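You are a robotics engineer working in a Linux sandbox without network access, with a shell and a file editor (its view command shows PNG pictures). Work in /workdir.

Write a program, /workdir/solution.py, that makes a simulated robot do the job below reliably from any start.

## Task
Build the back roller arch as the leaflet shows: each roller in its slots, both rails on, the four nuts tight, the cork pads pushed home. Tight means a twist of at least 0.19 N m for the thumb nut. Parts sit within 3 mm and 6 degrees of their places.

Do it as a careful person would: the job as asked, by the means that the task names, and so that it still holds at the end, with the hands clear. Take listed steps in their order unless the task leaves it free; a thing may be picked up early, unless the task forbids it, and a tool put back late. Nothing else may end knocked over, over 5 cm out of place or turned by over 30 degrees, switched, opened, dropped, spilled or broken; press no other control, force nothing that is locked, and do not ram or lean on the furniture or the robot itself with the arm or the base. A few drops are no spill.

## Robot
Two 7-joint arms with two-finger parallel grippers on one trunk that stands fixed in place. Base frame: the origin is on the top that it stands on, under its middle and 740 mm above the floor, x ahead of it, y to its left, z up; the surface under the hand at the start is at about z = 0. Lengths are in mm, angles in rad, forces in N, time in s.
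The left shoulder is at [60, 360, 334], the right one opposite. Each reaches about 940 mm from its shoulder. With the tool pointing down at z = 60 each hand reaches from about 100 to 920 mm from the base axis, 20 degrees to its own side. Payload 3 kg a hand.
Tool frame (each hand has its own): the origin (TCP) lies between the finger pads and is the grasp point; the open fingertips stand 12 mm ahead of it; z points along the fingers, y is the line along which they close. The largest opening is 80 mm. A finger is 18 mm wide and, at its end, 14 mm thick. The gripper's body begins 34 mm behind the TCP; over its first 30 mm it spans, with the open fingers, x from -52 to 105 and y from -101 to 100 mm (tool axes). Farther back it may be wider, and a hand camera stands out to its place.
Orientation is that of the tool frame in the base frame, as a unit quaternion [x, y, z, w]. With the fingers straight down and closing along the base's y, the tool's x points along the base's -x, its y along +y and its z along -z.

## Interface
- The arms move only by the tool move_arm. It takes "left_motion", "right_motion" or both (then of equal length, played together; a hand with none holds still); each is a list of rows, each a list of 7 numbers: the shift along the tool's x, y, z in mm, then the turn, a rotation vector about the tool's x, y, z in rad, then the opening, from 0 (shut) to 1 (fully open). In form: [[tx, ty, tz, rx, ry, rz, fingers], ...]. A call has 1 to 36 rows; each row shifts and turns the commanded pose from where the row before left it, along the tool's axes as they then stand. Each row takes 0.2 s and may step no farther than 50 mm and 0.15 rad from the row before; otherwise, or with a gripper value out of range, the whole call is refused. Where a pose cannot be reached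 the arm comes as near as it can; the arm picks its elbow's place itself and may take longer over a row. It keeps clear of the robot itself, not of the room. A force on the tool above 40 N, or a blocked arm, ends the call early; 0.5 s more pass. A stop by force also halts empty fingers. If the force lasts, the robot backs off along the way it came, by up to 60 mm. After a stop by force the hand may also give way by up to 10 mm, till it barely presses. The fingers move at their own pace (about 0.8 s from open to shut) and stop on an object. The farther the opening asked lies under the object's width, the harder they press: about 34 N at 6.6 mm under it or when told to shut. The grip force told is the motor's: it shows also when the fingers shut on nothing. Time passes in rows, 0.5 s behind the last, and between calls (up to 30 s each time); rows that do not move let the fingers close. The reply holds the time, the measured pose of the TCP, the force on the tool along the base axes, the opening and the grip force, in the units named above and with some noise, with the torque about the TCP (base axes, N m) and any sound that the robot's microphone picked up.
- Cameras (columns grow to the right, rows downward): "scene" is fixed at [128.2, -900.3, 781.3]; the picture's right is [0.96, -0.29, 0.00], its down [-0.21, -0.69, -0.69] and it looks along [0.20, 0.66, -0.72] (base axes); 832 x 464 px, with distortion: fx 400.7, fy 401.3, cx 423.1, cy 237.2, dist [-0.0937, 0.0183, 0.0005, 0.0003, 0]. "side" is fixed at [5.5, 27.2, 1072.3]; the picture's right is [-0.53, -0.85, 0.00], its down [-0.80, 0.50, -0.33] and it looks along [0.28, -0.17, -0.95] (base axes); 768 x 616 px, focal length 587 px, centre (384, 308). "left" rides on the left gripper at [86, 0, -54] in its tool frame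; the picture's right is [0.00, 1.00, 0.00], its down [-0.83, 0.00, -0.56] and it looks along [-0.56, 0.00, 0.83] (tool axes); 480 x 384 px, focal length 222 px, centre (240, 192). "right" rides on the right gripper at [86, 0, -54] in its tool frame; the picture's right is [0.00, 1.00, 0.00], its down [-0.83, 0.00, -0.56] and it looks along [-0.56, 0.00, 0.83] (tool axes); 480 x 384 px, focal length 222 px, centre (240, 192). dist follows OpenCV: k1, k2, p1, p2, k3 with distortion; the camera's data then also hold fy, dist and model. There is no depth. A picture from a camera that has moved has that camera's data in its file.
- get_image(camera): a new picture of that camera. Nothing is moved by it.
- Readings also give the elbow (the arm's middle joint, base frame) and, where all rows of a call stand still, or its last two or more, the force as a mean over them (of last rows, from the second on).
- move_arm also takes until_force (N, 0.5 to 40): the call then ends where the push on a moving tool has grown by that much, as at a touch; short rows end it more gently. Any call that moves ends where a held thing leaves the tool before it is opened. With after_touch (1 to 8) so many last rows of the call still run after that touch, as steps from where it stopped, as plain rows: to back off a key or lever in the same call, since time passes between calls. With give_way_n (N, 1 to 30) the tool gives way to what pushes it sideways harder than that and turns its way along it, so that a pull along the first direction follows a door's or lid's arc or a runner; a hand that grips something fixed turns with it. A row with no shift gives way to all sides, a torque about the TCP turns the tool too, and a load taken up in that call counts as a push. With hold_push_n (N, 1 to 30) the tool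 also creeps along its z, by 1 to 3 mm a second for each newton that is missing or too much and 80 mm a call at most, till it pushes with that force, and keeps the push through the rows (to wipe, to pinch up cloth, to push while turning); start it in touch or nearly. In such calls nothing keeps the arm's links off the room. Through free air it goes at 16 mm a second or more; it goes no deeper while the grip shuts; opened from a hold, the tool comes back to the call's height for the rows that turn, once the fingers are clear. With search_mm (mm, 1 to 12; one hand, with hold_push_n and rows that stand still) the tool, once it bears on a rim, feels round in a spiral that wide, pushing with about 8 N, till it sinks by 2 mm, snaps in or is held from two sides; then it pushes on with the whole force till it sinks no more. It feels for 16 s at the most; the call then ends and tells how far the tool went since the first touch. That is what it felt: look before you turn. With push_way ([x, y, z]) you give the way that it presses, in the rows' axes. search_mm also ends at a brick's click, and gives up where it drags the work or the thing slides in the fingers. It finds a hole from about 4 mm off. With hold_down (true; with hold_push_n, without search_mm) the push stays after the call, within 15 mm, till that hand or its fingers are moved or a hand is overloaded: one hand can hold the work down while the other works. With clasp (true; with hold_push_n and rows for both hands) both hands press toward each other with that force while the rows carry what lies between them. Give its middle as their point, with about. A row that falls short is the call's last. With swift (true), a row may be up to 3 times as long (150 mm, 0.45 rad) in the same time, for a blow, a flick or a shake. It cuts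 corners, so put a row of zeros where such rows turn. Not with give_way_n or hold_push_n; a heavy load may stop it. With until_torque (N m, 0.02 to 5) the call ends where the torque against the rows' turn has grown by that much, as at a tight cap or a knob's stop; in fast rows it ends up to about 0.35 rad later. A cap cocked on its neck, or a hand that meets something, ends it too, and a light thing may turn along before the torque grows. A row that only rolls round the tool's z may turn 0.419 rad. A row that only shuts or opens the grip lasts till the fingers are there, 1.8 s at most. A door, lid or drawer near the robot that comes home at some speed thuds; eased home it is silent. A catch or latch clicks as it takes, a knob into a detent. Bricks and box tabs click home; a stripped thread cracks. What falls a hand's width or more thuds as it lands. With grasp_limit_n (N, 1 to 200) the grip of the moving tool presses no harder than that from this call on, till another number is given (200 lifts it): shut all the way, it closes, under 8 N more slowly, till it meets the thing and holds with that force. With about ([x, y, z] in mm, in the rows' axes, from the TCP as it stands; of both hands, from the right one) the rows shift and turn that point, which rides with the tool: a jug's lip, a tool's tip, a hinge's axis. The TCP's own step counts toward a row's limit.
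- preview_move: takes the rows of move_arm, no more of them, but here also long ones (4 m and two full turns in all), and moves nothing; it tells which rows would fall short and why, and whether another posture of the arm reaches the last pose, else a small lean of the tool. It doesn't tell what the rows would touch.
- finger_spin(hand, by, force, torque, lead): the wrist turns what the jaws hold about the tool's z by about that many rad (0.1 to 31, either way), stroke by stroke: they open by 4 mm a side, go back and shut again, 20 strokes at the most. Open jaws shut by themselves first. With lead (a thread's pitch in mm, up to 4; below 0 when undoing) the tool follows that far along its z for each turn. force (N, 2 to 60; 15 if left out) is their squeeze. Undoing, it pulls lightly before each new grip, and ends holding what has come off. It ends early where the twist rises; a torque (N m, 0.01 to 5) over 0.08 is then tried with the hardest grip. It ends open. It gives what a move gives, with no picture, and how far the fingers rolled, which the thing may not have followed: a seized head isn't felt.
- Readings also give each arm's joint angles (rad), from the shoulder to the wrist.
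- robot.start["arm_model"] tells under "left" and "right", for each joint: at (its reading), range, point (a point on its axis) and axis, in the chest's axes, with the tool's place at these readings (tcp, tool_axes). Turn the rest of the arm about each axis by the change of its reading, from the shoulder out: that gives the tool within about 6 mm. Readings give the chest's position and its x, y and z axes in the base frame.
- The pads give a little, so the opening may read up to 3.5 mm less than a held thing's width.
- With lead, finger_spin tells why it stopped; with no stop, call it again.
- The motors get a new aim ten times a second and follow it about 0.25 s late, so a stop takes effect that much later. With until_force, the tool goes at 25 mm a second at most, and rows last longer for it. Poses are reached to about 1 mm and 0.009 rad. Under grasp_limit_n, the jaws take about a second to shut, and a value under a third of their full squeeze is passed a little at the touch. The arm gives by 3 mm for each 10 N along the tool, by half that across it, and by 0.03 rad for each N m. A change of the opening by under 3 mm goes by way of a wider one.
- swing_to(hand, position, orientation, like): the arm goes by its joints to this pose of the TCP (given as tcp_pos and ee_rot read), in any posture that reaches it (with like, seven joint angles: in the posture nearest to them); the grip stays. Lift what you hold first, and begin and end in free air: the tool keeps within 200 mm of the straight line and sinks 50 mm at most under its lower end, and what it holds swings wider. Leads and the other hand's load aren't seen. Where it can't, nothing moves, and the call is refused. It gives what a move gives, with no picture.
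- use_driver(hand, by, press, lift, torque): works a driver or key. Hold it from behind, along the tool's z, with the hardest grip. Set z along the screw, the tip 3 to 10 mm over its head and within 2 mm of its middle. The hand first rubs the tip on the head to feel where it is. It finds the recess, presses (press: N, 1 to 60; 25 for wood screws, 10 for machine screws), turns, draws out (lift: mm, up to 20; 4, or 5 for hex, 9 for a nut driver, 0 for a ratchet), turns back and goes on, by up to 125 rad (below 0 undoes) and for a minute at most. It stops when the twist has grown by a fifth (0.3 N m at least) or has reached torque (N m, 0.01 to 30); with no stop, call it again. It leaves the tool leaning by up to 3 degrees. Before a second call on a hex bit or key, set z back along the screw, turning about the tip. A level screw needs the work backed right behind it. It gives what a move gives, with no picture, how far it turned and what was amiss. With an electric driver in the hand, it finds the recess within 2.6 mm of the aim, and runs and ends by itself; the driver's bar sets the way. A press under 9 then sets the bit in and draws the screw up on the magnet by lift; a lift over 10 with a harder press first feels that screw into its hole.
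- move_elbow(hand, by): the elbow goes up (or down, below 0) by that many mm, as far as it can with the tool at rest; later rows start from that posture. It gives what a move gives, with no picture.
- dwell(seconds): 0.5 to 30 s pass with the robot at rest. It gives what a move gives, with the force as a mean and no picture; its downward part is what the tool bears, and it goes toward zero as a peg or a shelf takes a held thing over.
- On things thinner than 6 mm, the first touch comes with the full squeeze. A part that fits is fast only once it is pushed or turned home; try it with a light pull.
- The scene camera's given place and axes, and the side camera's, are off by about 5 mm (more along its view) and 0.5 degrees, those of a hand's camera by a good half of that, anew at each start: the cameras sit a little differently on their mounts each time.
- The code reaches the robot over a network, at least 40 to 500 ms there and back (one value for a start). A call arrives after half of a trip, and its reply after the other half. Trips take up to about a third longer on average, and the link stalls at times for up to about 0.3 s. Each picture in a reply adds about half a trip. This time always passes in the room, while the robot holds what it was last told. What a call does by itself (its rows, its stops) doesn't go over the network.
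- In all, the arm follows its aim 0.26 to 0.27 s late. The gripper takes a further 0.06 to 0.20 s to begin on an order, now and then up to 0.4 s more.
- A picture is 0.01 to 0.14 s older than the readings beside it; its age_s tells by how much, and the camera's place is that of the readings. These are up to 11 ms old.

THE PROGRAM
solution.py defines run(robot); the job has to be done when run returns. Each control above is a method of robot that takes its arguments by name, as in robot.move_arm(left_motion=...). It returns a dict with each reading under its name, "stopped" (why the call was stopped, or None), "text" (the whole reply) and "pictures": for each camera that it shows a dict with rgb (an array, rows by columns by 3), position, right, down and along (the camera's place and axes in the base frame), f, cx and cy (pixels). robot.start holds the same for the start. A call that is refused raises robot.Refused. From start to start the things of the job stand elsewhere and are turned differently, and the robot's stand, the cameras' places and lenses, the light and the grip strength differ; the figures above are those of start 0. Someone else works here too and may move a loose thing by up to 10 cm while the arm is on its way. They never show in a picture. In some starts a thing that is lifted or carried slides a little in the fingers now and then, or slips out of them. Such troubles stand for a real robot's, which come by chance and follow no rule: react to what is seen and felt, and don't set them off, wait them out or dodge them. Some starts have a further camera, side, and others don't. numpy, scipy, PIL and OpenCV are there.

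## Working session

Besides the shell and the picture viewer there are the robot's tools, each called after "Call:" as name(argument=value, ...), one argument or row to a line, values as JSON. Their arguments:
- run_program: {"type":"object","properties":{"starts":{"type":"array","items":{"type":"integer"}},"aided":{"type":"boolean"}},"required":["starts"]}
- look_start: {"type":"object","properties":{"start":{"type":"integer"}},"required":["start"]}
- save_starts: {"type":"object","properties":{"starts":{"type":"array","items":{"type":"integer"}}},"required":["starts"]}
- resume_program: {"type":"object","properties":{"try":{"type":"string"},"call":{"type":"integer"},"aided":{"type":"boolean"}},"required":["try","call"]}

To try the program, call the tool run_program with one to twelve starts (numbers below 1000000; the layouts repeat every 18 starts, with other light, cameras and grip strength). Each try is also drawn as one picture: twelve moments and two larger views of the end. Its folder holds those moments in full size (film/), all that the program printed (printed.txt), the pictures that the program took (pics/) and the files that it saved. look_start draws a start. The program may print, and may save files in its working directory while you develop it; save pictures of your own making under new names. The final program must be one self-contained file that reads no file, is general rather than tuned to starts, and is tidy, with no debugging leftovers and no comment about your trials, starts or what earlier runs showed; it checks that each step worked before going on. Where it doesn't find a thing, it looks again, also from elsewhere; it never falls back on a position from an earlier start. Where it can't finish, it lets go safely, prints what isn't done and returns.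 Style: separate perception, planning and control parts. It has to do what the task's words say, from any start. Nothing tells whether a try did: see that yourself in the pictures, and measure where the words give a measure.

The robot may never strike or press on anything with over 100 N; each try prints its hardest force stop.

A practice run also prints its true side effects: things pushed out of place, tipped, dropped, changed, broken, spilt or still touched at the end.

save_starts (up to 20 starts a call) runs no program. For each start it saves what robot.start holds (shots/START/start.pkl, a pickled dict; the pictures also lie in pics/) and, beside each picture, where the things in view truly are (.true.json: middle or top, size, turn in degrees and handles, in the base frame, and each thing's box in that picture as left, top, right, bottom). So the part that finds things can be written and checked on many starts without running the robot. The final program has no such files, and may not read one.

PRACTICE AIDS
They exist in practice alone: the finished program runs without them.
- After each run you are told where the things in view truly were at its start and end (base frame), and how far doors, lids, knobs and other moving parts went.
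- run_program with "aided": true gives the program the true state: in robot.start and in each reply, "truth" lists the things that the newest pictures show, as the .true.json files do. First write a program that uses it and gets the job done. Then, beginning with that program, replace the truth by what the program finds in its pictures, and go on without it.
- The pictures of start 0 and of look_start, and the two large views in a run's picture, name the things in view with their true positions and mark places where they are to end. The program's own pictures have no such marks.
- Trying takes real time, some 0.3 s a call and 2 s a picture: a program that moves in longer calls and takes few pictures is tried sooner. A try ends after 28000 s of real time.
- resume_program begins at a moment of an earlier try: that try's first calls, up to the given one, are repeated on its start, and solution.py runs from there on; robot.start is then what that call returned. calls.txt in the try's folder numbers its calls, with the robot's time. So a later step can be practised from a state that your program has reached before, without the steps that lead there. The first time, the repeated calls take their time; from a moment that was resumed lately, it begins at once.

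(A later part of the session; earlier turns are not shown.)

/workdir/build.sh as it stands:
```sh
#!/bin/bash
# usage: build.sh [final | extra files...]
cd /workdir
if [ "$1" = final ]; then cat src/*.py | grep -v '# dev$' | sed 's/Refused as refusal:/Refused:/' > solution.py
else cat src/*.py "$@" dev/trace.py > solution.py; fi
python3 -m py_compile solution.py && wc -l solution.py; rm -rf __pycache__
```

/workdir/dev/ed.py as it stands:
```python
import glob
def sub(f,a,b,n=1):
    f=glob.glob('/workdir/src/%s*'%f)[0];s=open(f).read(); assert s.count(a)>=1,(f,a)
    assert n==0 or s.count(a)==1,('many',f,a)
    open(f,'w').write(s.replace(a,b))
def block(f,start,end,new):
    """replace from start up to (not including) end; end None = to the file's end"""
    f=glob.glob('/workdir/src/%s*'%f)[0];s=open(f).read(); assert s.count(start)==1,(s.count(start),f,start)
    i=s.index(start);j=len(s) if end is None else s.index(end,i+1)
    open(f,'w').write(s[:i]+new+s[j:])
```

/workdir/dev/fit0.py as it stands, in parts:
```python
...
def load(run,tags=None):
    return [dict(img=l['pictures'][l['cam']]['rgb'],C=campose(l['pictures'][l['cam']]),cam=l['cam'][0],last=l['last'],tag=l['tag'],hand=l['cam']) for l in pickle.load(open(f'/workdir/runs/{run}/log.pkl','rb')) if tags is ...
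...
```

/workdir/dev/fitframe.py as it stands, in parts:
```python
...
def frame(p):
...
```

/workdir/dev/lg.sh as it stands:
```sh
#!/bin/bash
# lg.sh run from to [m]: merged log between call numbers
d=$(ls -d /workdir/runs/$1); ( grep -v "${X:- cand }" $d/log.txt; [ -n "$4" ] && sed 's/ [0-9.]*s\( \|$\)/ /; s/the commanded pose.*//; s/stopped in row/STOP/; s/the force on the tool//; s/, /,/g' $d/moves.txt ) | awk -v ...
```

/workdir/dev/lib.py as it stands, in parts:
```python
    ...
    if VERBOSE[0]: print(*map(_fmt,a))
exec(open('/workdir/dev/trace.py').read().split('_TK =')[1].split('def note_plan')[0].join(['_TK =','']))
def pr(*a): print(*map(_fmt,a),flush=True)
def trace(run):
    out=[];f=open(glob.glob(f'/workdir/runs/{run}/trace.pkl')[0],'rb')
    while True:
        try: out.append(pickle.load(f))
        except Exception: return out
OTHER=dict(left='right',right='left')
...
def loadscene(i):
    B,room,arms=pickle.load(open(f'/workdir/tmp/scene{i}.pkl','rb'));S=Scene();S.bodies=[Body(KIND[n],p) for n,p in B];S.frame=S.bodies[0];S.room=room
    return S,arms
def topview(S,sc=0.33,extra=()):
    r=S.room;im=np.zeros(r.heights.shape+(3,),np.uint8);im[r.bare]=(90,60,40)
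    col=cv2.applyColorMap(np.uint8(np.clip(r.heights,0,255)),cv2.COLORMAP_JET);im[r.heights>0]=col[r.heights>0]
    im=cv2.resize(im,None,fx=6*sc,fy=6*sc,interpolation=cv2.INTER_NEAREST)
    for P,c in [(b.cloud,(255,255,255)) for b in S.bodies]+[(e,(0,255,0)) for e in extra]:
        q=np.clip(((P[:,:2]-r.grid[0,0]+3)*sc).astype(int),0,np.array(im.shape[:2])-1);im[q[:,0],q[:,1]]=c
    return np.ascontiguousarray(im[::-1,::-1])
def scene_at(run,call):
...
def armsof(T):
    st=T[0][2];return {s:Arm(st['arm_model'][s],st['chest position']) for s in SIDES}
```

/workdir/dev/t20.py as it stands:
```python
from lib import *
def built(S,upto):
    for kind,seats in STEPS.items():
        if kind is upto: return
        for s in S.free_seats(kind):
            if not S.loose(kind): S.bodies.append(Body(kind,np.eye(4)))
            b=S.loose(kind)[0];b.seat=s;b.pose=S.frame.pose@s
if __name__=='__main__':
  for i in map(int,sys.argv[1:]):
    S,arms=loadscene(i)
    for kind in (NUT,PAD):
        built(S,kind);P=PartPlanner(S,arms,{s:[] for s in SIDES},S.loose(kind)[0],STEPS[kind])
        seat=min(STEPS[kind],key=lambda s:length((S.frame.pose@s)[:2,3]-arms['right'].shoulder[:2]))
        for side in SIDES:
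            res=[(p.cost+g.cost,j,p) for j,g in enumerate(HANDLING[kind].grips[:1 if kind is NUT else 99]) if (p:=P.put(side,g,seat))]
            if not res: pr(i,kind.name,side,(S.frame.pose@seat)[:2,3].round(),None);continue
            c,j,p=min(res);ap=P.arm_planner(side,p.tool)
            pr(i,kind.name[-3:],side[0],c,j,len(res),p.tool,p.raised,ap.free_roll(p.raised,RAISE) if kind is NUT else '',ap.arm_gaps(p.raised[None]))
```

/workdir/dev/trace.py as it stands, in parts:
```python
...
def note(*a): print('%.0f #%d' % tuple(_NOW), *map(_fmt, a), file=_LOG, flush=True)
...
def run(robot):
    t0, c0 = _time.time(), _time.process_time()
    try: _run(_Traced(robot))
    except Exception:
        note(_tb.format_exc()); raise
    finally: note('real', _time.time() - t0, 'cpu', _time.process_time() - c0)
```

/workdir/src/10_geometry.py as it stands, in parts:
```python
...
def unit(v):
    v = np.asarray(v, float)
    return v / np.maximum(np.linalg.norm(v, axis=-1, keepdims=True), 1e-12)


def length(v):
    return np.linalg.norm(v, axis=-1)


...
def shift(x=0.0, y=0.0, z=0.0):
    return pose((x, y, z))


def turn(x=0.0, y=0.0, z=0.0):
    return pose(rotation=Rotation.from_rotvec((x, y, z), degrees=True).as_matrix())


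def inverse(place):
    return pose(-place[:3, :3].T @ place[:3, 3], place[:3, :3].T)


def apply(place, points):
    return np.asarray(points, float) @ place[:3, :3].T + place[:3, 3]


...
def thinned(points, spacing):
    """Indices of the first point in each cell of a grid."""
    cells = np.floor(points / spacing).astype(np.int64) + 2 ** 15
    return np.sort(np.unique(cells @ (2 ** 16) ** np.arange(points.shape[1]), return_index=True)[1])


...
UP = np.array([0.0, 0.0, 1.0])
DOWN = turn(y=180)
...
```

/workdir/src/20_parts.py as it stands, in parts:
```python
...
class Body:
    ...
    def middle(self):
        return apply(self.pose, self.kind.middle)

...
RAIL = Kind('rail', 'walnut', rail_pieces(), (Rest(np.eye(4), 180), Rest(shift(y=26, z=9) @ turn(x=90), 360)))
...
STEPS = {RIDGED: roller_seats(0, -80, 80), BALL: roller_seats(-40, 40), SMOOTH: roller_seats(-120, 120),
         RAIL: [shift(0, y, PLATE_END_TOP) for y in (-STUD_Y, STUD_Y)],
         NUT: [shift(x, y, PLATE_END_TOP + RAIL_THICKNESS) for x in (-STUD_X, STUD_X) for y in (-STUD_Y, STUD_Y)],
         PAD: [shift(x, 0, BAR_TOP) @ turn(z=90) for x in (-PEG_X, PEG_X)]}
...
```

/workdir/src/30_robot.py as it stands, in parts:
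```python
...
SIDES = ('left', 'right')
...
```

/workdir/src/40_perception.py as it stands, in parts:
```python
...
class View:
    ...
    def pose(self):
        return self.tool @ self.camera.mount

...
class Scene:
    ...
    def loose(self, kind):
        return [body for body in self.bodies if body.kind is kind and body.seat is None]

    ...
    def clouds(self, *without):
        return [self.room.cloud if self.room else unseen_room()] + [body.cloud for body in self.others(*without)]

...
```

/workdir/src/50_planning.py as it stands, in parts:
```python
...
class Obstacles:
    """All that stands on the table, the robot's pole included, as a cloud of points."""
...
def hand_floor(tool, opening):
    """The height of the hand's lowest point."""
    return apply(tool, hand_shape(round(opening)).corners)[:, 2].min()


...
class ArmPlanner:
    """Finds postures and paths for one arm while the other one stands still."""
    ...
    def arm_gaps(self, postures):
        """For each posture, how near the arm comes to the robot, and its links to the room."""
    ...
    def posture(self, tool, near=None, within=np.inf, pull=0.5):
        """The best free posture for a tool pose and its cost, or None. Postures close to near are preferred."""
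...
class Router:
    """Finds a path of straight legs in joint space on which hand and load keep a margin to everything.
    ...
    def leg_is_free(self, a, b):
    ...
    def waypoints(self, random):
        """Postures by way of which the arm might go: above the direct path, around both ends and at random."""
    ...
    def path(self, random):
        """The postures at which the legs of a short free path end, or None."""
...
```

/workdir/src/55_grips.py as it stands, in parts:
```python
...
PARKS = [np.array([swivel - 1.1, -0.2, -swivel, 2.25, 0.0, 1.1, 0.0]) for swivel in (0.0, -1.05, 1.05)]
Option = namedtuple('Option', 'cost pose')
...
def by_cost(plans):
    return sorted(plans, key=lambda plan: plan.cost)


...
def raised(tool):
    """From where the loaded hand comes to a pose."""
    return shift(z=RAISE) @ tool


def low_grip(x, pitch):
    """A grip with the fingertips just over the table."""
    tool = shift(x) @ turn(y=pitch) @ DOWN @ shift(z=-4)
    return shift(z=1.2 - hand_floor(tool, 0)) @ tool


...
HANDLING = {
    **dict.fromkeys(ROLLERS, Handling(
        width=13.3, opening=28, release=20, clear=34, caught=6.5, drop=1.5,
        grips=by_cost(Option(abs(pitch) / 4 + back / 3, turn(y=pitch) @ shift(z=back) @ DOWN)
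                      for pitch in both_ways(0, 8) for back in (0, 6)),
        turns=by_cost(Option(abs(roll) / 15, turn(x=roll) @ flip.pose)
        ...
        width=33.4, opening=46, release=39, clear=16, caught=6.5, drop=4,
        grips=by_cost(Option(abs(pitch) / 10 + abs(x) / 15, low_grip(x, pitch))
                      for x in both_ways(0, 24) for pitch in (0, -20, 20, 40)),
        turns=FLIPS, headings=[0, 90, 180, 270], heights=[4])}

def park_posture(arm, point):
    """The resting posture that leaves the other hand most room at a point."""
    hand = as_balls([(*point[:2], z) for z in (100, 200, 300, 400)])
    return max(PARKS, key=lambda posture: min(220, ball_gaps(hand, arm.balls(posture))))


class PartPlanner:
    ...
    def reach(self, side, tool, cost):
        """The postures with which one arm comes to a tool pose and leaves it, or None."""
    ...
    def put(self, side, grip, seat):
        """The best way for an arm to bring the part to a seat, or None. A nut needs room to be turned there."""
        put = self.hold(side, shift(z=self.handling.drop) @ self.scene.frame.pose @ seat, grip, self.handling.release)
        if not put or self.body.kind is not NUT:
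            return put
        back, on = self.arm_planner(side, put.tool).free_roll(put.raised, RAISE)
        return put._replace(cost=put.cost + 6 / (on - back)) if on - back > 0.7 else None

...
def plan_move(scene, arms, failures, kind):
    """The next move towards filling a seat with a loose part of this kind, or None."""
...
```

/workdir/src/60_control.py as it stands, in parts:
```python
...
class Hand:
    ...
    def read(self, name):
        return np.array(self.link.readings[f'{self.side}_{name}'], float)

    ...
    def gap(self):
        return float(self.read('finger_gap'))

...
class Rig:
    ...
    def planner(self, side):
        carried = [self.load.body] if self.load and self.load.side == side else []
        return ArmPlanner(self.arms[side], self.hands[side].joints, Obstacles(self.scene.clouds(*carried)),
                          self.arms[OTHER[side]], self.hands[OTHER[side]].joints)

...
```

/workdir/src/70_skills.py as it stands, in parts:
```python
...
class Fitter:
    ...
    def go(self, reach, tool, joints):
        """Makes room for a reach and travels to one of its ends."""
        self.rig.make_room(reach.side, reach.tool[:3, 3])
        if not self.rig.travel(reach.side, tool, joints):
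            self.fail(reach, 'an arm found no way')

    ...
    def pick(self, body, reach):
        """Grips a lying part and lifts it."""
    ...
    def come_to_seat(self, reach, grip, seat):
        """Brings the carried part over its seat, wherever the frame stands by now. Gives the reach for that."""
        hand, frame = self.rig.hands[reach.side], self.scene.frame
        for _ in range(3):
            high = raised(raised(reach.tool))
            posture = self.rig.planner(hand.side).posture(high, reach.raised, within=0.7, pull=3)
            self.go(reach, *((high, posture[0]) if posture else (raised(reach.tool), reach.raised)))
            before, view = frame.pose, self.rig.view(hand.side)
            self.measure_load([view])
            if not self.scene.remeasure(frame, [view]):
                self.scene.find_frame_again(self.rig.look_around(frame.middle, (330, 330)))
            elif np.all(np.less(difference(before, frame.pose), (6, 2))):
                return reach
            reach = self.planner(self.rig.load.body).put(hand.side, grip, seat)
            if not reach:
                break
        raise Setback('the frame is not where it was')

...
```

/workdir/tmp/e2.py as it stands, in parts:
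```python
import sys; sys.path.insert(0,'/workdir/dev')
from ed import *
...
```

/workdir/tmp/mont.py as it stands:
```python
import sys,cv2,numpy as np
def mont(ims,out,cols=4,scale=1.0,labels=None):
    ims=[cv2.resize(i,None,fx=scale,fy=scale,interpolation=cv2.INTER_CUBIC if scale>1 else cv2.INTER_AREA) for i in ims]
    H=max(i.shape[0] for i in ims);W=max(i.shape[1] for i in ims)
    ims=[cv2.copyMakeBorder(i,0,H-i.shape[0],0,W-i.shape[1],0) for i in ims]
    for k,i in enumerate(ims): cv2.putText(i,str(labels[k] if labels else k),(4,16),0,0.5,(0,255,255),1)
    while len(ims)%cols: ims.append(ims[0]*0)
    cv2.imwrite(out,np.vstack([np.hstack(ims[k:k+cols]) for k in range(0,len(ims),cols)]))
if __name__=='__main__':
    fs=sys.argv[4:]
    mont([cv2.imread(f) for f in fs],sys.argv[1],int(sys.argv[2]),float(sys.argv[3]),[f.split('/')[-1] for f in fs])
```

```bash
cd /workdir && cat > tmp/e3.py <<'E'
import sys; sys.path.insert(0,'/workdir/dev')
from ed import *
sub('55','''def low_grip(x, pitch):
    """A grip with the fingertips just over the table."""
    tool = shift(x) @ turn(y=pitch) @ DOWN @ shift(z=-4)
    return shift(z=1.2 - hand_floor(tool, 0)) @ tool
''','''def low_grip(x, pitch, height=1.2):
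    """A grip with the fingertips just over the table."""
    tool = shift(x) @ turn(y=pitch) @ DOWN @ shift(z=-4)
    return shift(z=height - hand_floor(tool, 0)) @ tool
''')
sub('55','''        grips=by_cost(Option(abs(pitch) / 10 + abs(x) / 15, low_grip(x, pitch))
                      for x in both_ways(0, 24) for pitch in (0, -20, 20, 40)),
''','''        grips=by_cost([Option(abs(pitch) / 4 + height / 5, low_grip(0, pitch, height))
                       for pitch in both_ways(0, 7) for height in (2, 6)]
                      + [Option(1 + abs(pitch) / 10 + abs(x) / 15, low_grip(x, pitch))
                         for x in both_ways(0, 24) for pitch in (0, -20, 20, 40) if x or pitch]),
''')
sub('70','''            self.go(reach, *((high, posture[0]) if posture else (raised(reach.tool), reach.raised)))
''','''            self.go(reach, *((high, posture[0]) if posture and posture[1] < 5 else (raised(reach.tool), reach.raised)))
''')
E
python3 tmp/e3.py; cd dev; python3 t20.py 3 6 11 15 | grep pad | sed 's/  */ /g'; cd ..; ./build.sh
```

```text
3 pad l 2.95 1 6 <327.6 -349.7 48.3|-179.3 -0.0 0.0> [ 1.06 0.97 0.23 1.2 -0.22 0.99 -1.82] [32.]
3 pad r 7.82 7 6 <328.0 -349.7 49.3|0.7 7.0 -0.0> [-0.7 -0.28 0.93 3.03 0.56 0.47 -0.35] [32.]
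6 cork pad left [ 328. -454.] None
6 pad r 5.18 3 4 <328.4 -453.9 45.3|0.8 7.0 0.0> [-0.08 -0.14 -0.3 3. -0.23 0.4 -0.17] [32.]
11 cork pad left [ 356. -524.] None
11 pad r 2.17 0 6 <356.4 -524.1 44.3|0.0 0.0 -0.0> [-0.39 -0.03 -0.12 2.91 -0.01 0.26 -0.5 ] [32.]
15 cork pad left [ 352. -452.] None
15 pad r 2.88 0 6 <352.2 -452.1 44.3|-178.7 0.0 0.0> [ 0.05 -0.11 -0.41 3.01 -0.18 0.23 -3.35] [32.]
2269 solution.py
```

Call:
run_program(
  starts=[54,57,60,65],
  aided=true,
)

```text
start 54: the program crashed; ended at 112 s after 62 calls; force stops 0; side effects: ra roller5 is still touched; picture: runs/020_start54/film.png
truly, at the start (base frame, mm): arch frame middle [348.0, -170.0, 37.0], turned -88.0 degrees; smooth roller middle [275.0, 159.0, 24.0], turned -90.0 degrees; ridged roller middle [275.0, 215.0, 24.0], turned -90.0 degrees; ball roller middle [275.0, -463.0, 24.0], turned -94.0 degrees; ridged roller middle [272.0, -518.0, 24.0], turned -94.0 degrees; ball roller middle [275.0, 103.0, 24.0], turned -90.0 degrees; ridged roller middle [265.0, -630.0, 24.0], turned -94.0 degrees; smooth roller middle [228.0, -224.0, 18.0], turned 175.0 degrees; curved rail middle [134.0, -98.0, 26.0], turned -91.0 degrees; cork pad middle [347.0, 288.0, 14.0], turned 86.0 degrees; curved rail middle [465.0, -180.0, 26.0], turned -90.0 degrees; cork pad middle [449.0, 217.0, 14.0], turned 26.0 degrees; thumb nut middle [421.0, -448.0, 8.0], turned 95.0 degrees; thumb nut middle [433.0, -521.0, 8.0], turned 73.0 degrees; thumb nut middle [598.0, -417.0, 8.0], turned -152.0 degrees; thumb nut middle [487.0, -432.0, 8.0], turned -139.0 degrees
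truly, at the end (base frame, mm): arch frame middle [348.0, -170.0, 37.0], turned -88.0 degrees; smooth roller middle [275.0, 159.0, 24.0], turned -90.0 degrees; ridged roller middle [275.0, 215.0, 24.0], turned -90.0 degrees; ball roller middle [275.0, -463.0, 24.0], turned -94.0 degrees; ridged roller middle [272.0, -518.0, 24.0], turned -94.0 degrees; ball roller middle [275.0, 103.0, 24.0], turned -90.0 degrees; ridged roller middle [278.0, -790.0, 350.0], turned -153.0 degrees; smooth roller middle [228.0, -224.0, 18.0], turned 175.0 degrees; curved rail middle [134.0, -98.0, 26.0], turned -91.0 degrees; cork pad middle [347.0, 288.0, 14.0], turned 86.0 degrees; curved rail middle [465.0, -180.0, 26.0], turned -90.0 degrees; cork pad middle [449.0, 217.0, 14.0], turned 26.0 degrees; thumb nut middle [421.0, -448.0, 8.0], turned 95.0 degrees; thumb nut middle [433.0, -521.0, 8.0], turned 73.0 degrees; thumb nut middle [598.0, -417.0, 8.0], turned -152.0 degrees; thumb nut middle [487.0, -432.0, 8.0], turned -139.0 degrees
Setback: an arm found no way.
Traceback (most recent call last):
  File "solution.py", line 2266, in run
    try: _run(_Traced(robot))
         ~~~~^^^^^^^^^^^^^^^^
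  File "solution.py", line 2209, in run
    while job.open_seats() and job.fill_seat():
                               ~~~~~~~~~~~~~^^
  File "solution.py", line 2188, in fill_seat
    self.advance()
    ~~~~~~~~~~~~^^
  File "solution.py", line 2170, in advance
    note_plan(self, plan)  # dev
    ~~~~~~~~~^^^^^^^^^^^^
  File "solution.py", line 2241, in note_plan
    else: note('PLAN', type(p).__name__, p.body, p.pick.side, p.pick.tool, '->', 'aside' if p.seat is None else p.seat[:2, 3], p.put.tool, p.cost)
                                                 ^^^^^^^^^^^
AttributeError: 'NoneType' object has no attribute 'side'

start 57: the program crashed; ended at 107 s after 61 calls; force stops 0; side effects: ra roller5 is still touched; picture: runs/020_start57/film.png
truly, at the start (base frame, mm): arch frame middle [326.0, -182.0, 37.0], turned -89.0 degrees; smooth roller middle [356.0, 134.0, 18.0], turned -169.0 degrees; ridged roller middle [286.0, 237.0, 18.0], turned -4.0 degrees; ball roller middle [270.0, -404.0, 24.0], turned -90.0 degrees; ridged roller middle [270.0, -460.0, 24.0], turned -90.0 degrees; ball roller middle [182.0, 59.0, 24.0], turned -90.0 degrees; ridged roller middle [270.0, -572.0, 24.0], turned -90.0 degrees; smooth roller middle [334.0, -634.0, 18.0], turned -89.0 degrees; curved rail middle [198.0, -176.0, 26.0], turned -86.0 degrees; cork pad middle [452.0, 49.0, 14.0], turned -86.0 degrees; curved rail middle [471.0, -205.0, 26.0], turned -93.0 degrees; cork pad middle [465.0, 167.0, 14.0], turned -167.0 degrees; thumb nut middle [423.0, -452.0, 8.0], turned 81.0 degrees; thumb nut middle [589.0, -459.0, 8.0], turned 3.0 degrees; thumb nut middle [416.0, -506.0, 8.0], turned 86.0 degrees; thumb nut middle [598.0, -406.0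, 8.0], turned 29.0 degrees
truly, at the end (base frame, mm): arch frame middle [326.0, -182.0, 37.0], turned -89.0 degrees; smooth roller middle [356.0, 134.0, 18.0], turned -169.0 degrees; ridged roller middle [286.0, 237.0, 18.0], turned -4.0 degrees; ball roller middle [270.0, -405.0, 24.0], turned -90.0 degrees; ridged roller middle [270.0, -460.0, 24.0], turned -90.0 degrees; ball roller middle [182.0, 59.0, 24.0], turned -90.0 degrees; ridged roller middle [279.0, -791.0, 349.0], turned -153.0 degrees; smooth roller middle [334.0, -634.0, 18.0], turned -89.0 degrees; curved rail middle [198.0, -176.0, 26.0], turned -86.0 degrees; cork pad middle [452.0, 49.0, 14.0], turned -86.0 degrees; curved rail middle [471.0, -205.0, 26.0], turned -93.0 degrees; cork pad middle [465.0, 167.0, 14.0], turned -167.0 degrees; thumb nut middle [423.0, -452.0, 8.0], turned 81.0 degrees; thumb nut middle [589.0, -459.0, 8.0], turned 3.0 degrees; thumb nut middle [416.0, -506.0, 8.0], turned 86.0 degrees; thumb nut middle [598.0, -406.0, 8.0], turned 29.0 degrees
Setback: an arm found no way.
Setback: an arm found no way.
Traceback (most recent call last):
  File "solution.py", line 2266, in run
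    try: _run(_Traced(robot))
         ~~~~^^^^^^^^^^^^^^^^
  File "solution.py", line 2209, in run
    while job.open_seats() and job.fill_seat():
                               ~~~~~~~~~~~~~^^
  File "solution.py", line 2188, in fill_seat
    self.advance()
    ~~~~~~~~~~~~^^
  File "solution.py", line 2170, in advance
    note_plan(self, plan)  # dev
    ~~~~~~~~~^^^^^^^^^^^^
  File "solution.py", line 2241, in note_plan
    else: note('PLAN', type(p).__name__, p.body, p.pick.side, p.pick.tool, '->', 'aside' if p.seat is None else p.seat[:2, 3], p.put.tool, p.cost)
                                                 ^^^^^^^^^^^
AttributeError: 'NoneType' object has no attribute 'side'

start 60: the program crashed; ended at 100 s after 60 calls; force stops 0; side effects: ra roller5 is still touched; picture: runs/020_start60/film.png
truly, at the start (base frame, mm): arch frame middle [326.0, -287.0, 37.0], turned -89.0 degrees; smooth roller middle [290.0, 40.0, 24.0], turned -90.0 degrees; ridged roller middle [305.0, 130.0, 18.0], turned 138.0 degrees; ball roller middle [289.0, -517.0, 24.0], turned -91.0 degrees; ridged roller middle [288.0, -572.0, 24.0], turned -91.0 degrees; ball roller middle [56.0, -129.0, 17.0], turned 2.0 degrees; ridged roller middle [386.0, -782.0, 18.0], turned -29.0 degrees; smooth roller middle [288.0, -628.0, 24.0], turned -91.0 degrees; curved rail middle [195.0, -276.0, 26.0], turned -82.0 degrees; cork pad middle [435.0, -36.0, 14.0], turned 119.0 degrees; curved rail middle [432.0, -315.0, 26.0], turned -91.0 degrees; cork pad middle [589.0, 91.0, 14.0], turned -87.0 degrees; thumb nut middle [492.0, -613.0, 8.0], turned -161.0 degrees; thumb nut middle [111.0, -488.0, 8.0], turned 74.0 degrees; thumb nut middle [491.0, -550.0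, 8.0], turned 40.0 degrees; thumb nut middle [438.0, -633.0, 8.0], turned -13.0 degrees
truly, at the end (base frame, mm): arch frame middle [326.0, -287.0, 37.0], turned -89.0 degrees; smooth roller middle [290.0, 40.0, 24.0], turned -90.0 degrees; ridged roller middle [305.0, 130.0, 18.0], turned 138.0 degrees; ball roller middle [289.0, -517.0, 24.0], turned -91.0 degrees; ridged roller middle [288.0, -572.0, 24.0], turned -91.0 degrees; ball roller middle [56.0, -129.0, 17.0], turned 2.0 degrees; ridged roller middle [279.0, -790.0, 347.0], turned -153.0 degrees; smooth roller middle [288.0, -628.0, 24.0], turned -91.0 degrees; curved rail middle [195.0, -276.0, 26.0], turned -82.0 degrees; cork pad middle [435.0, -36.0, 14.0], turned 119.0 degrees; curved rail middle [432.0, -315.0, 26.0], turned -91.0 degrees; cork pad middle [589.0, 91.0, 14.0], turned -87.0 degrees; thumb nut middle [492.0, -613.0, 8.0], turned -161.0 degrees; thumb nut middle [111.0, -488.0, 8.0], turned 74.0 degrees; thumb nut middle [491.0, -550.0, 8.0], turned 40.0 degrees; thumb nut middle [438.0, -633.0, 8.0], turned -13.0 degrees
Setback: an arm found no way.
Traceback (most recent call last):
  File "solution.py", line 2266, in run
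    try: _run(_Traced(robot))
         ~~~~^^^^^^^^^^^^^^^^
  File "solution.py", line 2209, in run
    while job.open_seats() and job.fill_seat():
                               ~~~~~~~~~~~~~^^
  File "solution.py", line 2188, in fill_seat
    self.advance()
    ~~~~~~~~~~~~^^
  File "solution.py", line 2170, in advance
    note_plan(self, plan)  # dev
    ~~~~~~~~~^^^^^^^^^^^^
  File "solution.py", line 2241, in note_plan
    else: note('PLAN', type(p).__name__, p.body, p.pick.side, p.pick.tool, '->', 'aside' if p.seat is None else p.seat[:2, 3], p.put.tool, p.cost)
                                                 ^^^^^^^^^^^
AttributeError: 'NoneType' object has no attribute 'side'

start 65: the program crashed; ended at 102 s after 63 calls; force stops 0; side effects: ra roller5 is still touched; picture: runs/020_start65/film.png
truly, at the start (base frame, mm): arch frame middle [356.0, -357.0, 37.0], turned -90.0 degrees; smooth roller middle [326.0, -71.0, 24.0], turned -90.0 degrees; ridged roller middle [326.0, -15.0, 24.0], turned -90.0 degrees; ball roller middle [224.0, -614.0, 24.0], turned -88.0 degrees; ridged roller middle [225.0, -669.0, 24.0], turned -88.0 degrees; ball roller middle [326.0, -128.0, 24.0], turned -90.0 degrees; ridged roller middle [301.0, -885.0, 18.0], turned -77.0 degrees; smooth roller middle [461.0, -736.0, 18.0], turned 2.0 degrees; curved rail middle [189.0, -342.0, 26.0], turned -85.0 degrees; cork pad middle [356.0, 67.0, 14.0], turned -138.0 degrees; curved rail middle [458.0, -430.0, 26.0], turned -90.0 degrees; cork pad middle [517.0, -81.0, 14.0], turned -116.0 degrees; thumb nut middle [388.0, -615.0, 8.0], turned -157.0 degrees; thumb nut middle [405.0, -667.0, 8.0], turned -37.0 degrees; thumb nut middle [163.0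, -563.0, 8.0], turned 179.0 degrees; thumb nut middle [617.0, -639.0, 8.0], turned 97.0 degrees
truly, at the end (base frame, mm): arch frame middle [356.0, -357.0, 37.0], turned -90.0 degrees; smooth roller middle [326.0, -71.0, 24.0], turned -90.0 degrees; ridged roller middle [326.0, -15.0, 24.0], turned -90.0 degrees; ball roller middle [224.0, -614.0, 24.0], turned -88.0 degrees; ridged roller middle [225.0, -669.0, 24.0], turned -88.0 degrees; ball roller middle [326.0, -128.0, 24.0], turned -90.0 degrees; ridged roller middle [279.0, -790.0, 348.0], turned -153.0 degrees; smooth roller middle [461.0, -736.0, 18.0], turned 2.0 degrees; curved rail middle [189.0, -342.0, 26.0], turned -85.0 degrees; cork pad middle [356.0, 67.0, 14.0], turned -138.0 degrees; curved rail middle [458.0, -430.0, 26.0], turned -90.0 degrees; cork pad middle [517.0, -81.0, 14.0], turned -116.0 degrees; thumb nut middle [388.0, -615.0, 8.0], turned -157.0 degrees; thumb nut middle [405.0, -667.0, 8.0], turned -37.0 degrees; thumb nut middle [163.0, -563.0, 8.0], turned 179.0 degrees; thumb nut middle [617.0, -639.0, 8.0], turned 97.0 degrees
Setback: an arm found no way.
Traceback (most recent call last):
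  File "solution.py", line 2266, in run
    try: _run(_Traced(robot))
         ~~~~^^^^^^^^^^^^^^^^
  File "solution.py", line 2209, in run
    while job.open_seats() and job.fill_seat():
                               ~~~~~~~~~~~~~^^
  File "solution.py", line 2188, in fill_seat
    self.advance()
    ~~~~~~~~~~~~^^
  File "solution.py", line 2170, in advance
    note_plan(self, plan)  # dev
    ~~~~~~~~~^^^^^^^^^^^^
  File "solution.py", line 2241, in note_plan
    else: note('PLAN', type(p).__name__, p.body, p.pick.side, p.pick.tool, '->', 'aside' if p.seat is None else p.seat[:2, 3], p.put.tool, p.cost)
                                                 ^^^^^^^^^^^
AttributeError: 'NoneType' object has no attribute 'side'
```

```bash
cd /workdir && python3 - <<'E'
s=open('dev/trace.py').read()
s=s.replace("p.body, p.pick.side, p.pick.tool, '->'","p.body, p.put.side, p.pick and p.pick.tool, '->'")
s=s.replace("        note(_tb.format_exc()); raise\n","        note(_tb.format_exc()); raise SystemExit('CRASH ' + _tb.format_exc()[-200:])\n")
open('dev/trace.py','w').write(s)
E
dev/lg.sh 020_start54 52 70 m | grep -v found | head -30; dev/lg.sh 020_start57 0 70 | grep -v found | head
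```

```text
#52 move_ r 1 <269.9 -794.3 301.0|-64.4 6.1 -10.0> F [0.3,0.0,0.3] M [0.04,0.01,-0.02] gap 27.9 
#52 no route left <279.1 790.6 348.5|63.0 0.5 0.0>
#53 swing r 0 <279.0 -790.8 348.2|-63.2 0.6 -0.1> F [0.9,0.0,0.1] M [0.01,0.0,0.01] gap 27.9 
#53 no route left <279.1 790.6 348.5|63.0 0.5 0.0>
#54 swing r 0 <265.0 -629.9 83.9|-3.4 -0.2 -0.2> F [-0.4,0.5,-0.4] M [-0.01,-0.02,0.0] gap 27.9 
#55 move_ r 1 <265.0 -629.9 83.9|-3.6 -0.2 -0.1> F [-0.6,0.4,0.1] M [0.02,0.01,-0.01] gap 27.9 
#56 fit ridged<265.2 -630.0 23.6|-3.5> [0.48 0.03] sup 0.72 s 0.12 ERR [ 0.2 -0. -0.4] yaw 0.5 tilt 0
#57 move_ r 2 <264.9 -629.7 69.4|-3.6 -0.2 -0.1> F [-0.9,-0.4,-0.2] M [0.0,-0.01,0.01] gap 27.9 
#58 move_ r 12 <265.6 -629.9 22.8|-3.6 -0.1 -0.1> F [0.1,-0.5,-0.7] M [-0.01,0.0,-0.02] gap 27.9 
#59 move_ r 1 <265.6 -630.0 22.9|-3.6 -0.2 -0.2> F [-0.8,-1.1,1.3] M [0.01,-0.09,0.0] gap 13.0 
#60 move_ r 11 <264.7 -629.8 72.3|-3.6 -0.1 -0.1> F [-0.2,-0.5,-1.3] M [-0.03,0.0,-0.01] gap 13.0 
#61 move_ r 1 <264.7 -629.9 72.3|-3.6 -0.2 -0.1> F [0.1,-0.2,-0.8] M [-0.04,0.0,0.04] gap 13.0 
#61 no route left <279.1 790.6 348.5|63.0 0.5 0.0>
#62 swing r 0 <278.9 -790.6 348.5|-63.2 0.7 -0.0> F [0.2,-0.2,-1.0] M [-0.03,0.0,0.01] gap 13.0 
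#62 no route left <279.1 790.6 348.5|63.0 0.5 0.0>
#62 no route right <348.1 -169.8 119.5|1.7>
#62 Traceback (most recent call last):
#62 real 76.13 cpu 15.01
 File "solution.py", line 2266, in run
 try: _run(_Traced(robot))
 ~~~~^^^^^^^^^^^^^^^^
 File "solution.py", line 2209, in run
 while job.open_seats() and job.fill_seat():
 ~~~~~~~~~~~~~^^
 File "solution.py", line 2188, in fill_seat
 self.advance()
 ~~~~~~~~~~~~^^
 File "solution.py", line 2170, in advance
```

```bash
cd /workdir/dev && cat >> lib.py <<'E'
def state_at(T,call):
    last=T[0][2]
    for n,k,r in T[:call+1]:
        if isinstance(r,dict) and 'left_tcp_pos' in r: last=r
    return last
E
cat > t22.py <<'E'
from lib import *
run='020_start54';T=trace(run);arms=armsof(T);S=scene_at(run,52);st=state_at(T,52)
q={s:np.array(st[s+'_joint angles']) for s in SIDES}
P=ArmPlanner(arms['left'],q['left'],Obstacles(S.clouds()),arms['right'],q['right'])
R=Router(P,PARKS[0],80,np.zeros((0,3)),40.)
print(q,R.arm_gaps,[e[1] for e in R.ends],R.leg_is_free(R.start,R.goal));W=R.waypoints(np.random.default_rng(0));print(len(W),sum(R.leg_is_free(R.start,w) for w in W),sum(R.leg_is_free(w,R.goal) for w in W))
print(park_posture(arms['left'],(265,-630)),P.arm_gaps(np.array(PARKS)))
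E
python3 t22.py
```

```text
{'left': array([0.85, 0.39, 0.18, 1.89, 0.08, 0.94, 0.97]), 'right': array([-2.22, -0.23,  1.11,  2.25,  0.03,  1.1 , -0.03])} [32. 32.] [np.float64(40.0), np.float64(40.0)] False
32 18 13
[-1.1  -0.2  -0.    2.25  0.    1.1   0.  ] [32. 32. 32.]
```

```bash
cd /workdir/dev && cat >> t22.py <<'E'
print(R.path(np.random.default_rng(0)))
for p in np.linspace(R.start,R.goal,12): pr(R.arm.tool(p),R.gap(p),P.arm_gaps(p[None]))
for w in W[:15]: pr(R.arm.tool(w),R.leg_is_free(R.start,w),R.leg_is_free(w,R.goal))
cv2.imwrite('/workdir/tmp/m.png',topview(S,0.4))
E
python3 t22.py | tail -29
```

```text
[-1.1  -0.2  -0.    2.25  0.    1.1   0.  ] [32. 32. 32.]
None
<364.8 -170.5 194.8|-0.3 9.0 -0.1> 40.00 [32.]
<455.8 -94.5 211.7|5.3 7.8 -0.5> 40.00 [32.]
<528.7 -3.2 228.2|10.9 6.8 -0.8> 40.00 [32.]
<581.0 99.2 244.2|16.5 5.7 -0.9> 18.71 [25.5]
<611.2 208.1 259.7|22.2 4.8 -0.9> 40.00 [32.]
<618.8 318.8 274.6|28.0 4.0 -0.9> 1.51 [11.25]
<604.4 426.7 288.8|33.8 3.2 -0.8> -29.68 [-42.7]
<569.4 527.3 302.4|39.6 2.5 -0.6> 3.68 [-43.22]
<516.1 616.9 315.1|45.4 1.9 -0.5> -6.62 [-43.62]
<447.5 692.1 327.1|51.3 1.4 -0.3> -17.28 [-42.49]
<367.2 750.5 338.3|57.2 0.9 -0.1> -5.37 [10.42]
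<279.1 790.6 348.5|63.0 0.5 0.0> 40.00 [32.]
<364.8 -170.5 244.8|-0.3 9.0 -0.1> True False
<364.8 -170.5 304.8|-0.3 9.0 -0.1> True False
<364.8 -170.5 414.8|-0.3 9.0 -0.1> True False
<279.1 790.6 398.5|63.0 0.5 -0.0> False True
<279.1 790.6 458.5|63.0 0.5 -0.0> False True
<374.0 -230.4 231.7|-0.3 9.0 -0.1> True False
<133.3 872.0 533.7|63.0 0.5 0.0> False True
<366.5 -110.9 317.2|-0.3 9.0 -0.1> True False
<362.9 872.7 379.0|63.0 0.5 -0.0> False True
<429.2 -291.8 348.8|-0.3 9.0 -0.1> True False
<173.1 885.0 470.6|63.0 0.5 -0.0> False True
<289.7 -190.6 229.6|-0.3 9.0 -0.1> True False
<160.2 834.9 488.5|63.0 0.5 0.0> False True
<368.7 -200.8 394.3|-0.3 9.0 -0.1> True False
<374.3 838.8 489.1|63.0 0.5 -0.0> False False
```

```bash
cd /workdir && cat > tmp/e4.py <<'E'
import sys; sys.path.insert(0,'/workdir/dev')
from ed import *
block('50','    def waypoints(self, random):','        centres = self.start','''    def waypoints(self, random):
        """Postures by way of which the arm might go: above the direct path, drawn in from it, and at random."""
        found = []
        for share in np.linspace(0, 1, 5):
            near = self.start + share * (self.goal - self.start)
            tool = self.arm.tool(near)
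            point, outwards = tool[:3, 3], unit(tool[:2, 3] - self.arm.shoulder[:2])
            points = [point + up * UP for up in (50, 110, 220)]
            points += [(*self.arm.shoulder[:2] + out * outwards, z) for out, z in ((400, 240), (320, 260), (290, 400))]
            if share in (0, 1):
                points += list(point + random.uniform((-150, -130, 30), (100, 130, 200), (7, 3)))
            found += [choice[0] for point in points
                      if (choice := self.planner.posture(pose(point, tool[:3, :3]), near, pull=1))]
''')
E
python3 tmp/e4.py; cd dev; cat > t23.py <<'E'
from lib import *
# offline: plans with routes
rnd=np.random.default_rng(0)
for i in map(int,sys.argv[1:]):
    S,arms=loadscene(i);out=[];t00=time.time();Q={'left':np.array([0.85,0.39,0.18,1.89,0.08,0.94,0.97]),'right':PARKS[0]};RT=[0,0,0]
    def trav(side,q,op,load=None,tag=''):
        t0=time.time();L=np.zeros((0,3))
        if load:
            L=np.vstack([apply(turn(y=p)@load[1],load[0].kind.sparse) for p in ((0,-6,6) if load[0].kind is RAIL else (0,))]);L=L[thinned(L,8)]
        P=ArmPlanner(arms[side],Q[side],Obstacles(S.clouds(*(load[:1] if load else ()))),arms[OTHER[side]],Q[OTHER[side]])
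        for m in (40.,25.,14.):
            R=Router(P,q,op,L,m);p=R.path(rnd)
            if p: break
        RT[0]+=time.time()-t0;RT[1]+=1;RT[2]+=len(p or ())
        if not p: out.append('[NOROUTE %s%s %.0f %.0f %s]'%(side[0],tag,R.ends[0][1],R.ends[1][1],R.arm_gaps.round()))
        elif m<40 or len(p)>4: out.append('[%s%s m%.0f n%d]'%(side[0],tag,m,len(p)))
        if p: Q[side]=q
        return p
    def go(reach,q,op,load=None,tag=''):
        o=OTHER[reach.side];pp=park_posture(arms[o],reach.tool[:3,3])
        if np.abs(pp-Q[o]).max()>0.25 and not trav(o,pp,30,tag='park'):
            trav(reach.side,PARKS[0],op,load,'own');trav(o,pp,30,tag='park2');Q[o]=pp
        trav(reach.side,q,op,load,tag);Q[reach.side]=q
    for kind,seats in STEPS.items():
        seats=list(seats);n=0;out.append('|'+kind.name[:3])
        while seats and S.loose(kind) and n<10:
            t0=time.time();p=plan_move(S,arms,{s:[] for s in SIDES},kind);n+=1;dt=time.time()-t0;tt='(%.0fs)'%dt if dt>20 else ''
            if p is None:
                b=S.loose(kind)[0];out.append('NONE%s'%b.middle[:2].round().astype(int)+tt);b.seat=seats.pop();b.pose=S.frame.pose@b.seat;continue
            if isinstance(p,Shove):
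                out.append('sh%s%.0f'%(p.start.side[0],length(p.way))+tt);go(p.start,p.start.raised,0);p.body.pose=shift(*p.way)@p.body.pose;continue
            H=HANDLING[p.body.kind];out.append('%s%s%.0f'%('as' if p.seat is None else '',p.pick.side[0],p.cost)+tt)
            go(p.pick,p.pick.backed,H.opening,None,'pick');Q[p.pick.side]=p.pick.raised
            go(p.put,p.put.raised,H.width,(p.body,inverse(p.pick.tool)@p.body.pose),'put');Q[p.put.side]=p.put.backed
            if p.seat is None: p.body.pose=p.place
            else: p.body.seat=p.seat;p.body.pose=S.frame.pose@p.seat;seats=[s for s in seats if s is not p.seat]
    print(i,*out,'%.0fs routes %.0fs %d %d'%(time.time()-t00,*RT),flush=True)
E
(python3 t23.py 0 6 > /tmp/a.txt 2>&1 & python3 t23.py 3 11; wait; cat /tmp/a.txt)
```

```text
3 |rid r1 [NOROUTE lpark 14 14 [32. 32.]] [NOROUTE lpark2 14 14 [32. 32.]] r2 r11 |bal l3 [NOROUTE lpick 14 14 [32. 32.]] l13 [NOROUTE rpark 14 14 [25. -8.]] [NOROUTE lown 14 14 [25. 32.]] [NOROUTE rpark2 14 14 [25. -8.]] |smo l4 r9 [NOROUTE lpark 14 14 [32. 32.]] [NOROUTE lpark2 14 14 [32. 32.]] |rai l6 [NOROUTE lpick 14 14 [32. 32.]] l12 |thu r1 [NOROUTE lpark 14 14 [32. 32.]] [NOROUTE lpark2 14 14 [32. 32.]] r2 r2 asr13 [rput m14 n3] l5 [NOROUTE lpick 14 14 [32. 32.]] |cor l2 [NOROUTE rpark 14 14 [ 14. -20.]] [NOROUTE lown 14 14 [14. 32.]] [NOROUTE rpark2 14 14 [ 14. -20.]] l3 43s routes 21s 59 79
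11 |rid r1 [NOROUTE lpark 14 14 [32. 32.]] [NOROUTE lpark2 14 14 [32. 32.]] r2 l2 [NOROUTE lpick 14 14 [32. 32.]] |bal r4 [NOROUTE lpark 14 14 [32. 32.]] [NOROUTE lpark2 14 14 [ 4. 32.]] r4 |smo r4 r4 |rai shr180(29s) r6 shr80 l6 [NOROUTE lpick 14 14 [32. 14.]] [NOROUTE rpark 14 14 [32.  2.]] [NOROUTE lown 14 14 [14. 32.]] [NOROUTE rpark2 14 14 [32.  2.]] |thu r2 [NOROUTE lpark 14 14 [17. 32.]] [NOROUTE rown 14 14 [ 17. -21.]] [NOROUTE lpark2 14 14 [17. 32.]] r2 asr11 l2 [NOROUTE lpick 14 14 [32. 17.]] asr20 [NOROUTE lpark 14 14 [32. 32.]] [NOROUTE lpark2 14 14 [32. 32.]] r12 |cor r2 r9 92s routes 30s 56 77
0 |rid r0 [NOROUTE lpark 14 14 [32. 32.]] [NOROUTE lpark2 14 14 [32. 32.]] r2 r5 |bal l4 [NOROUTE lpick 14 14 [32. 32.]] r6 [NOROUTE lpark 14 14 [32. 32.]] [NOROUTE lpark2 14 14 [32. 32.]] |smo r4 shl40 [NOROUTE l 14 14 [32. 32.]] l7 [NOROUTE rpark 14 14 [ 20. -21.]] [NOROUTE lown 14 14 [20. 32.]] [NOROUTE rpark2 14 14 [ 20. -21.]] [lput m25 n2] |rai l6 shr120 [NOROUTE lpark 14 14 [32. 32.]] [NOROUTE lpark2 14 14 [32. 32.]] l8 [NOROUTE lpick 14 14 [32. 32.]] |thu r1 [NOROUTE lpark 14 14 [32. 32.]] [NOROUTE lpark2 14 14 [32. 32.]] r2 r2 asr7 [rput m25 n3] l2 [NOROUTE lpick 14 14 [32. 32.]] |cor l4 [NOROUTE rpark 14 14 [ 16. -22.]] [NOROUTE lown 14 14 [16. 32.]] [NOROUTE rpark2 14 14 [ 16. -22.]] r6 [NOROUTE lpark 14 14 [32. 32.]] [NOROUTE lpark2 14 14 [32. 32.]] 48s routes 24s 68 84
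6 |rid r1 [NOROUTE lpark 14 14 [32. 32.]] [NOROUTE lpark2 14 14 [32. 32.]] l1 [NOROUTE lpick 14 14 [32. 32.]] r5 [NOROUTE lpark 14 14 [32. 32.]] [NOROUTE lpark2 14 14 [17. 32.]] |bal l6 [NOROUTE lpick 14 14 [32. 23.]] r7 [NOROUTE lpark 14 14 [32. 32.]] [NOROUTE lpark2 14 14 [32. 32.]] |smo r4 r6 |rai l10 [NOROUTE lpick 14 14 [32. 26.]] shr100 [NOROUTE lpark 14 14 [32. 32.]] [NOROUTE lpark2 14 14 [ 5. 32.]] r7 |thu r1 r2 r2 asr31(48s) [NOROUTE rpick 14 14 [32. 32.]] [rput m25 n2] r16 |cor r3 r5 [rput m25 n3] 90s routes 21s 50 68
```

```bash
cd /workdir && ls shots/0/pics shots/3/pics; python3 - <<'E'
import cv2,glob,numpy as np
a=[cv2.imread(glob.glob(f'/workdir/shots/{i}/pics/*scene.png')[0]) for i in (0,11)]
p=sorted(glob.glob('/workdir/runs/020_start54/pics/*left.png'))[:3]
b=np.hstack([cv2.imread(x) for x in p]);a=np.hstack([cv2.resize(x,(720,402)) for x in a])
cv2.imwrite('/workdir/tmp/m.png',np.vstack([a,b]))
E
```

```text
shots/0/pics:
000_left.json
000_left.png
000_left.true.json
000_right.json
000_right.png
000_right.true.json
000_scene.json
000_scene.png
000_scene.true.json
000_side.json
000_side.png
000_side.true.json

shots/3/pics:
000_left.json
000_left.png
000_left.true.json
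000_right.json
000_right.png
000_right.true.json
000_scene.json
000_scene.png
000_scene.true.json
000_side.json
000_side.png
000_side.true.json
```

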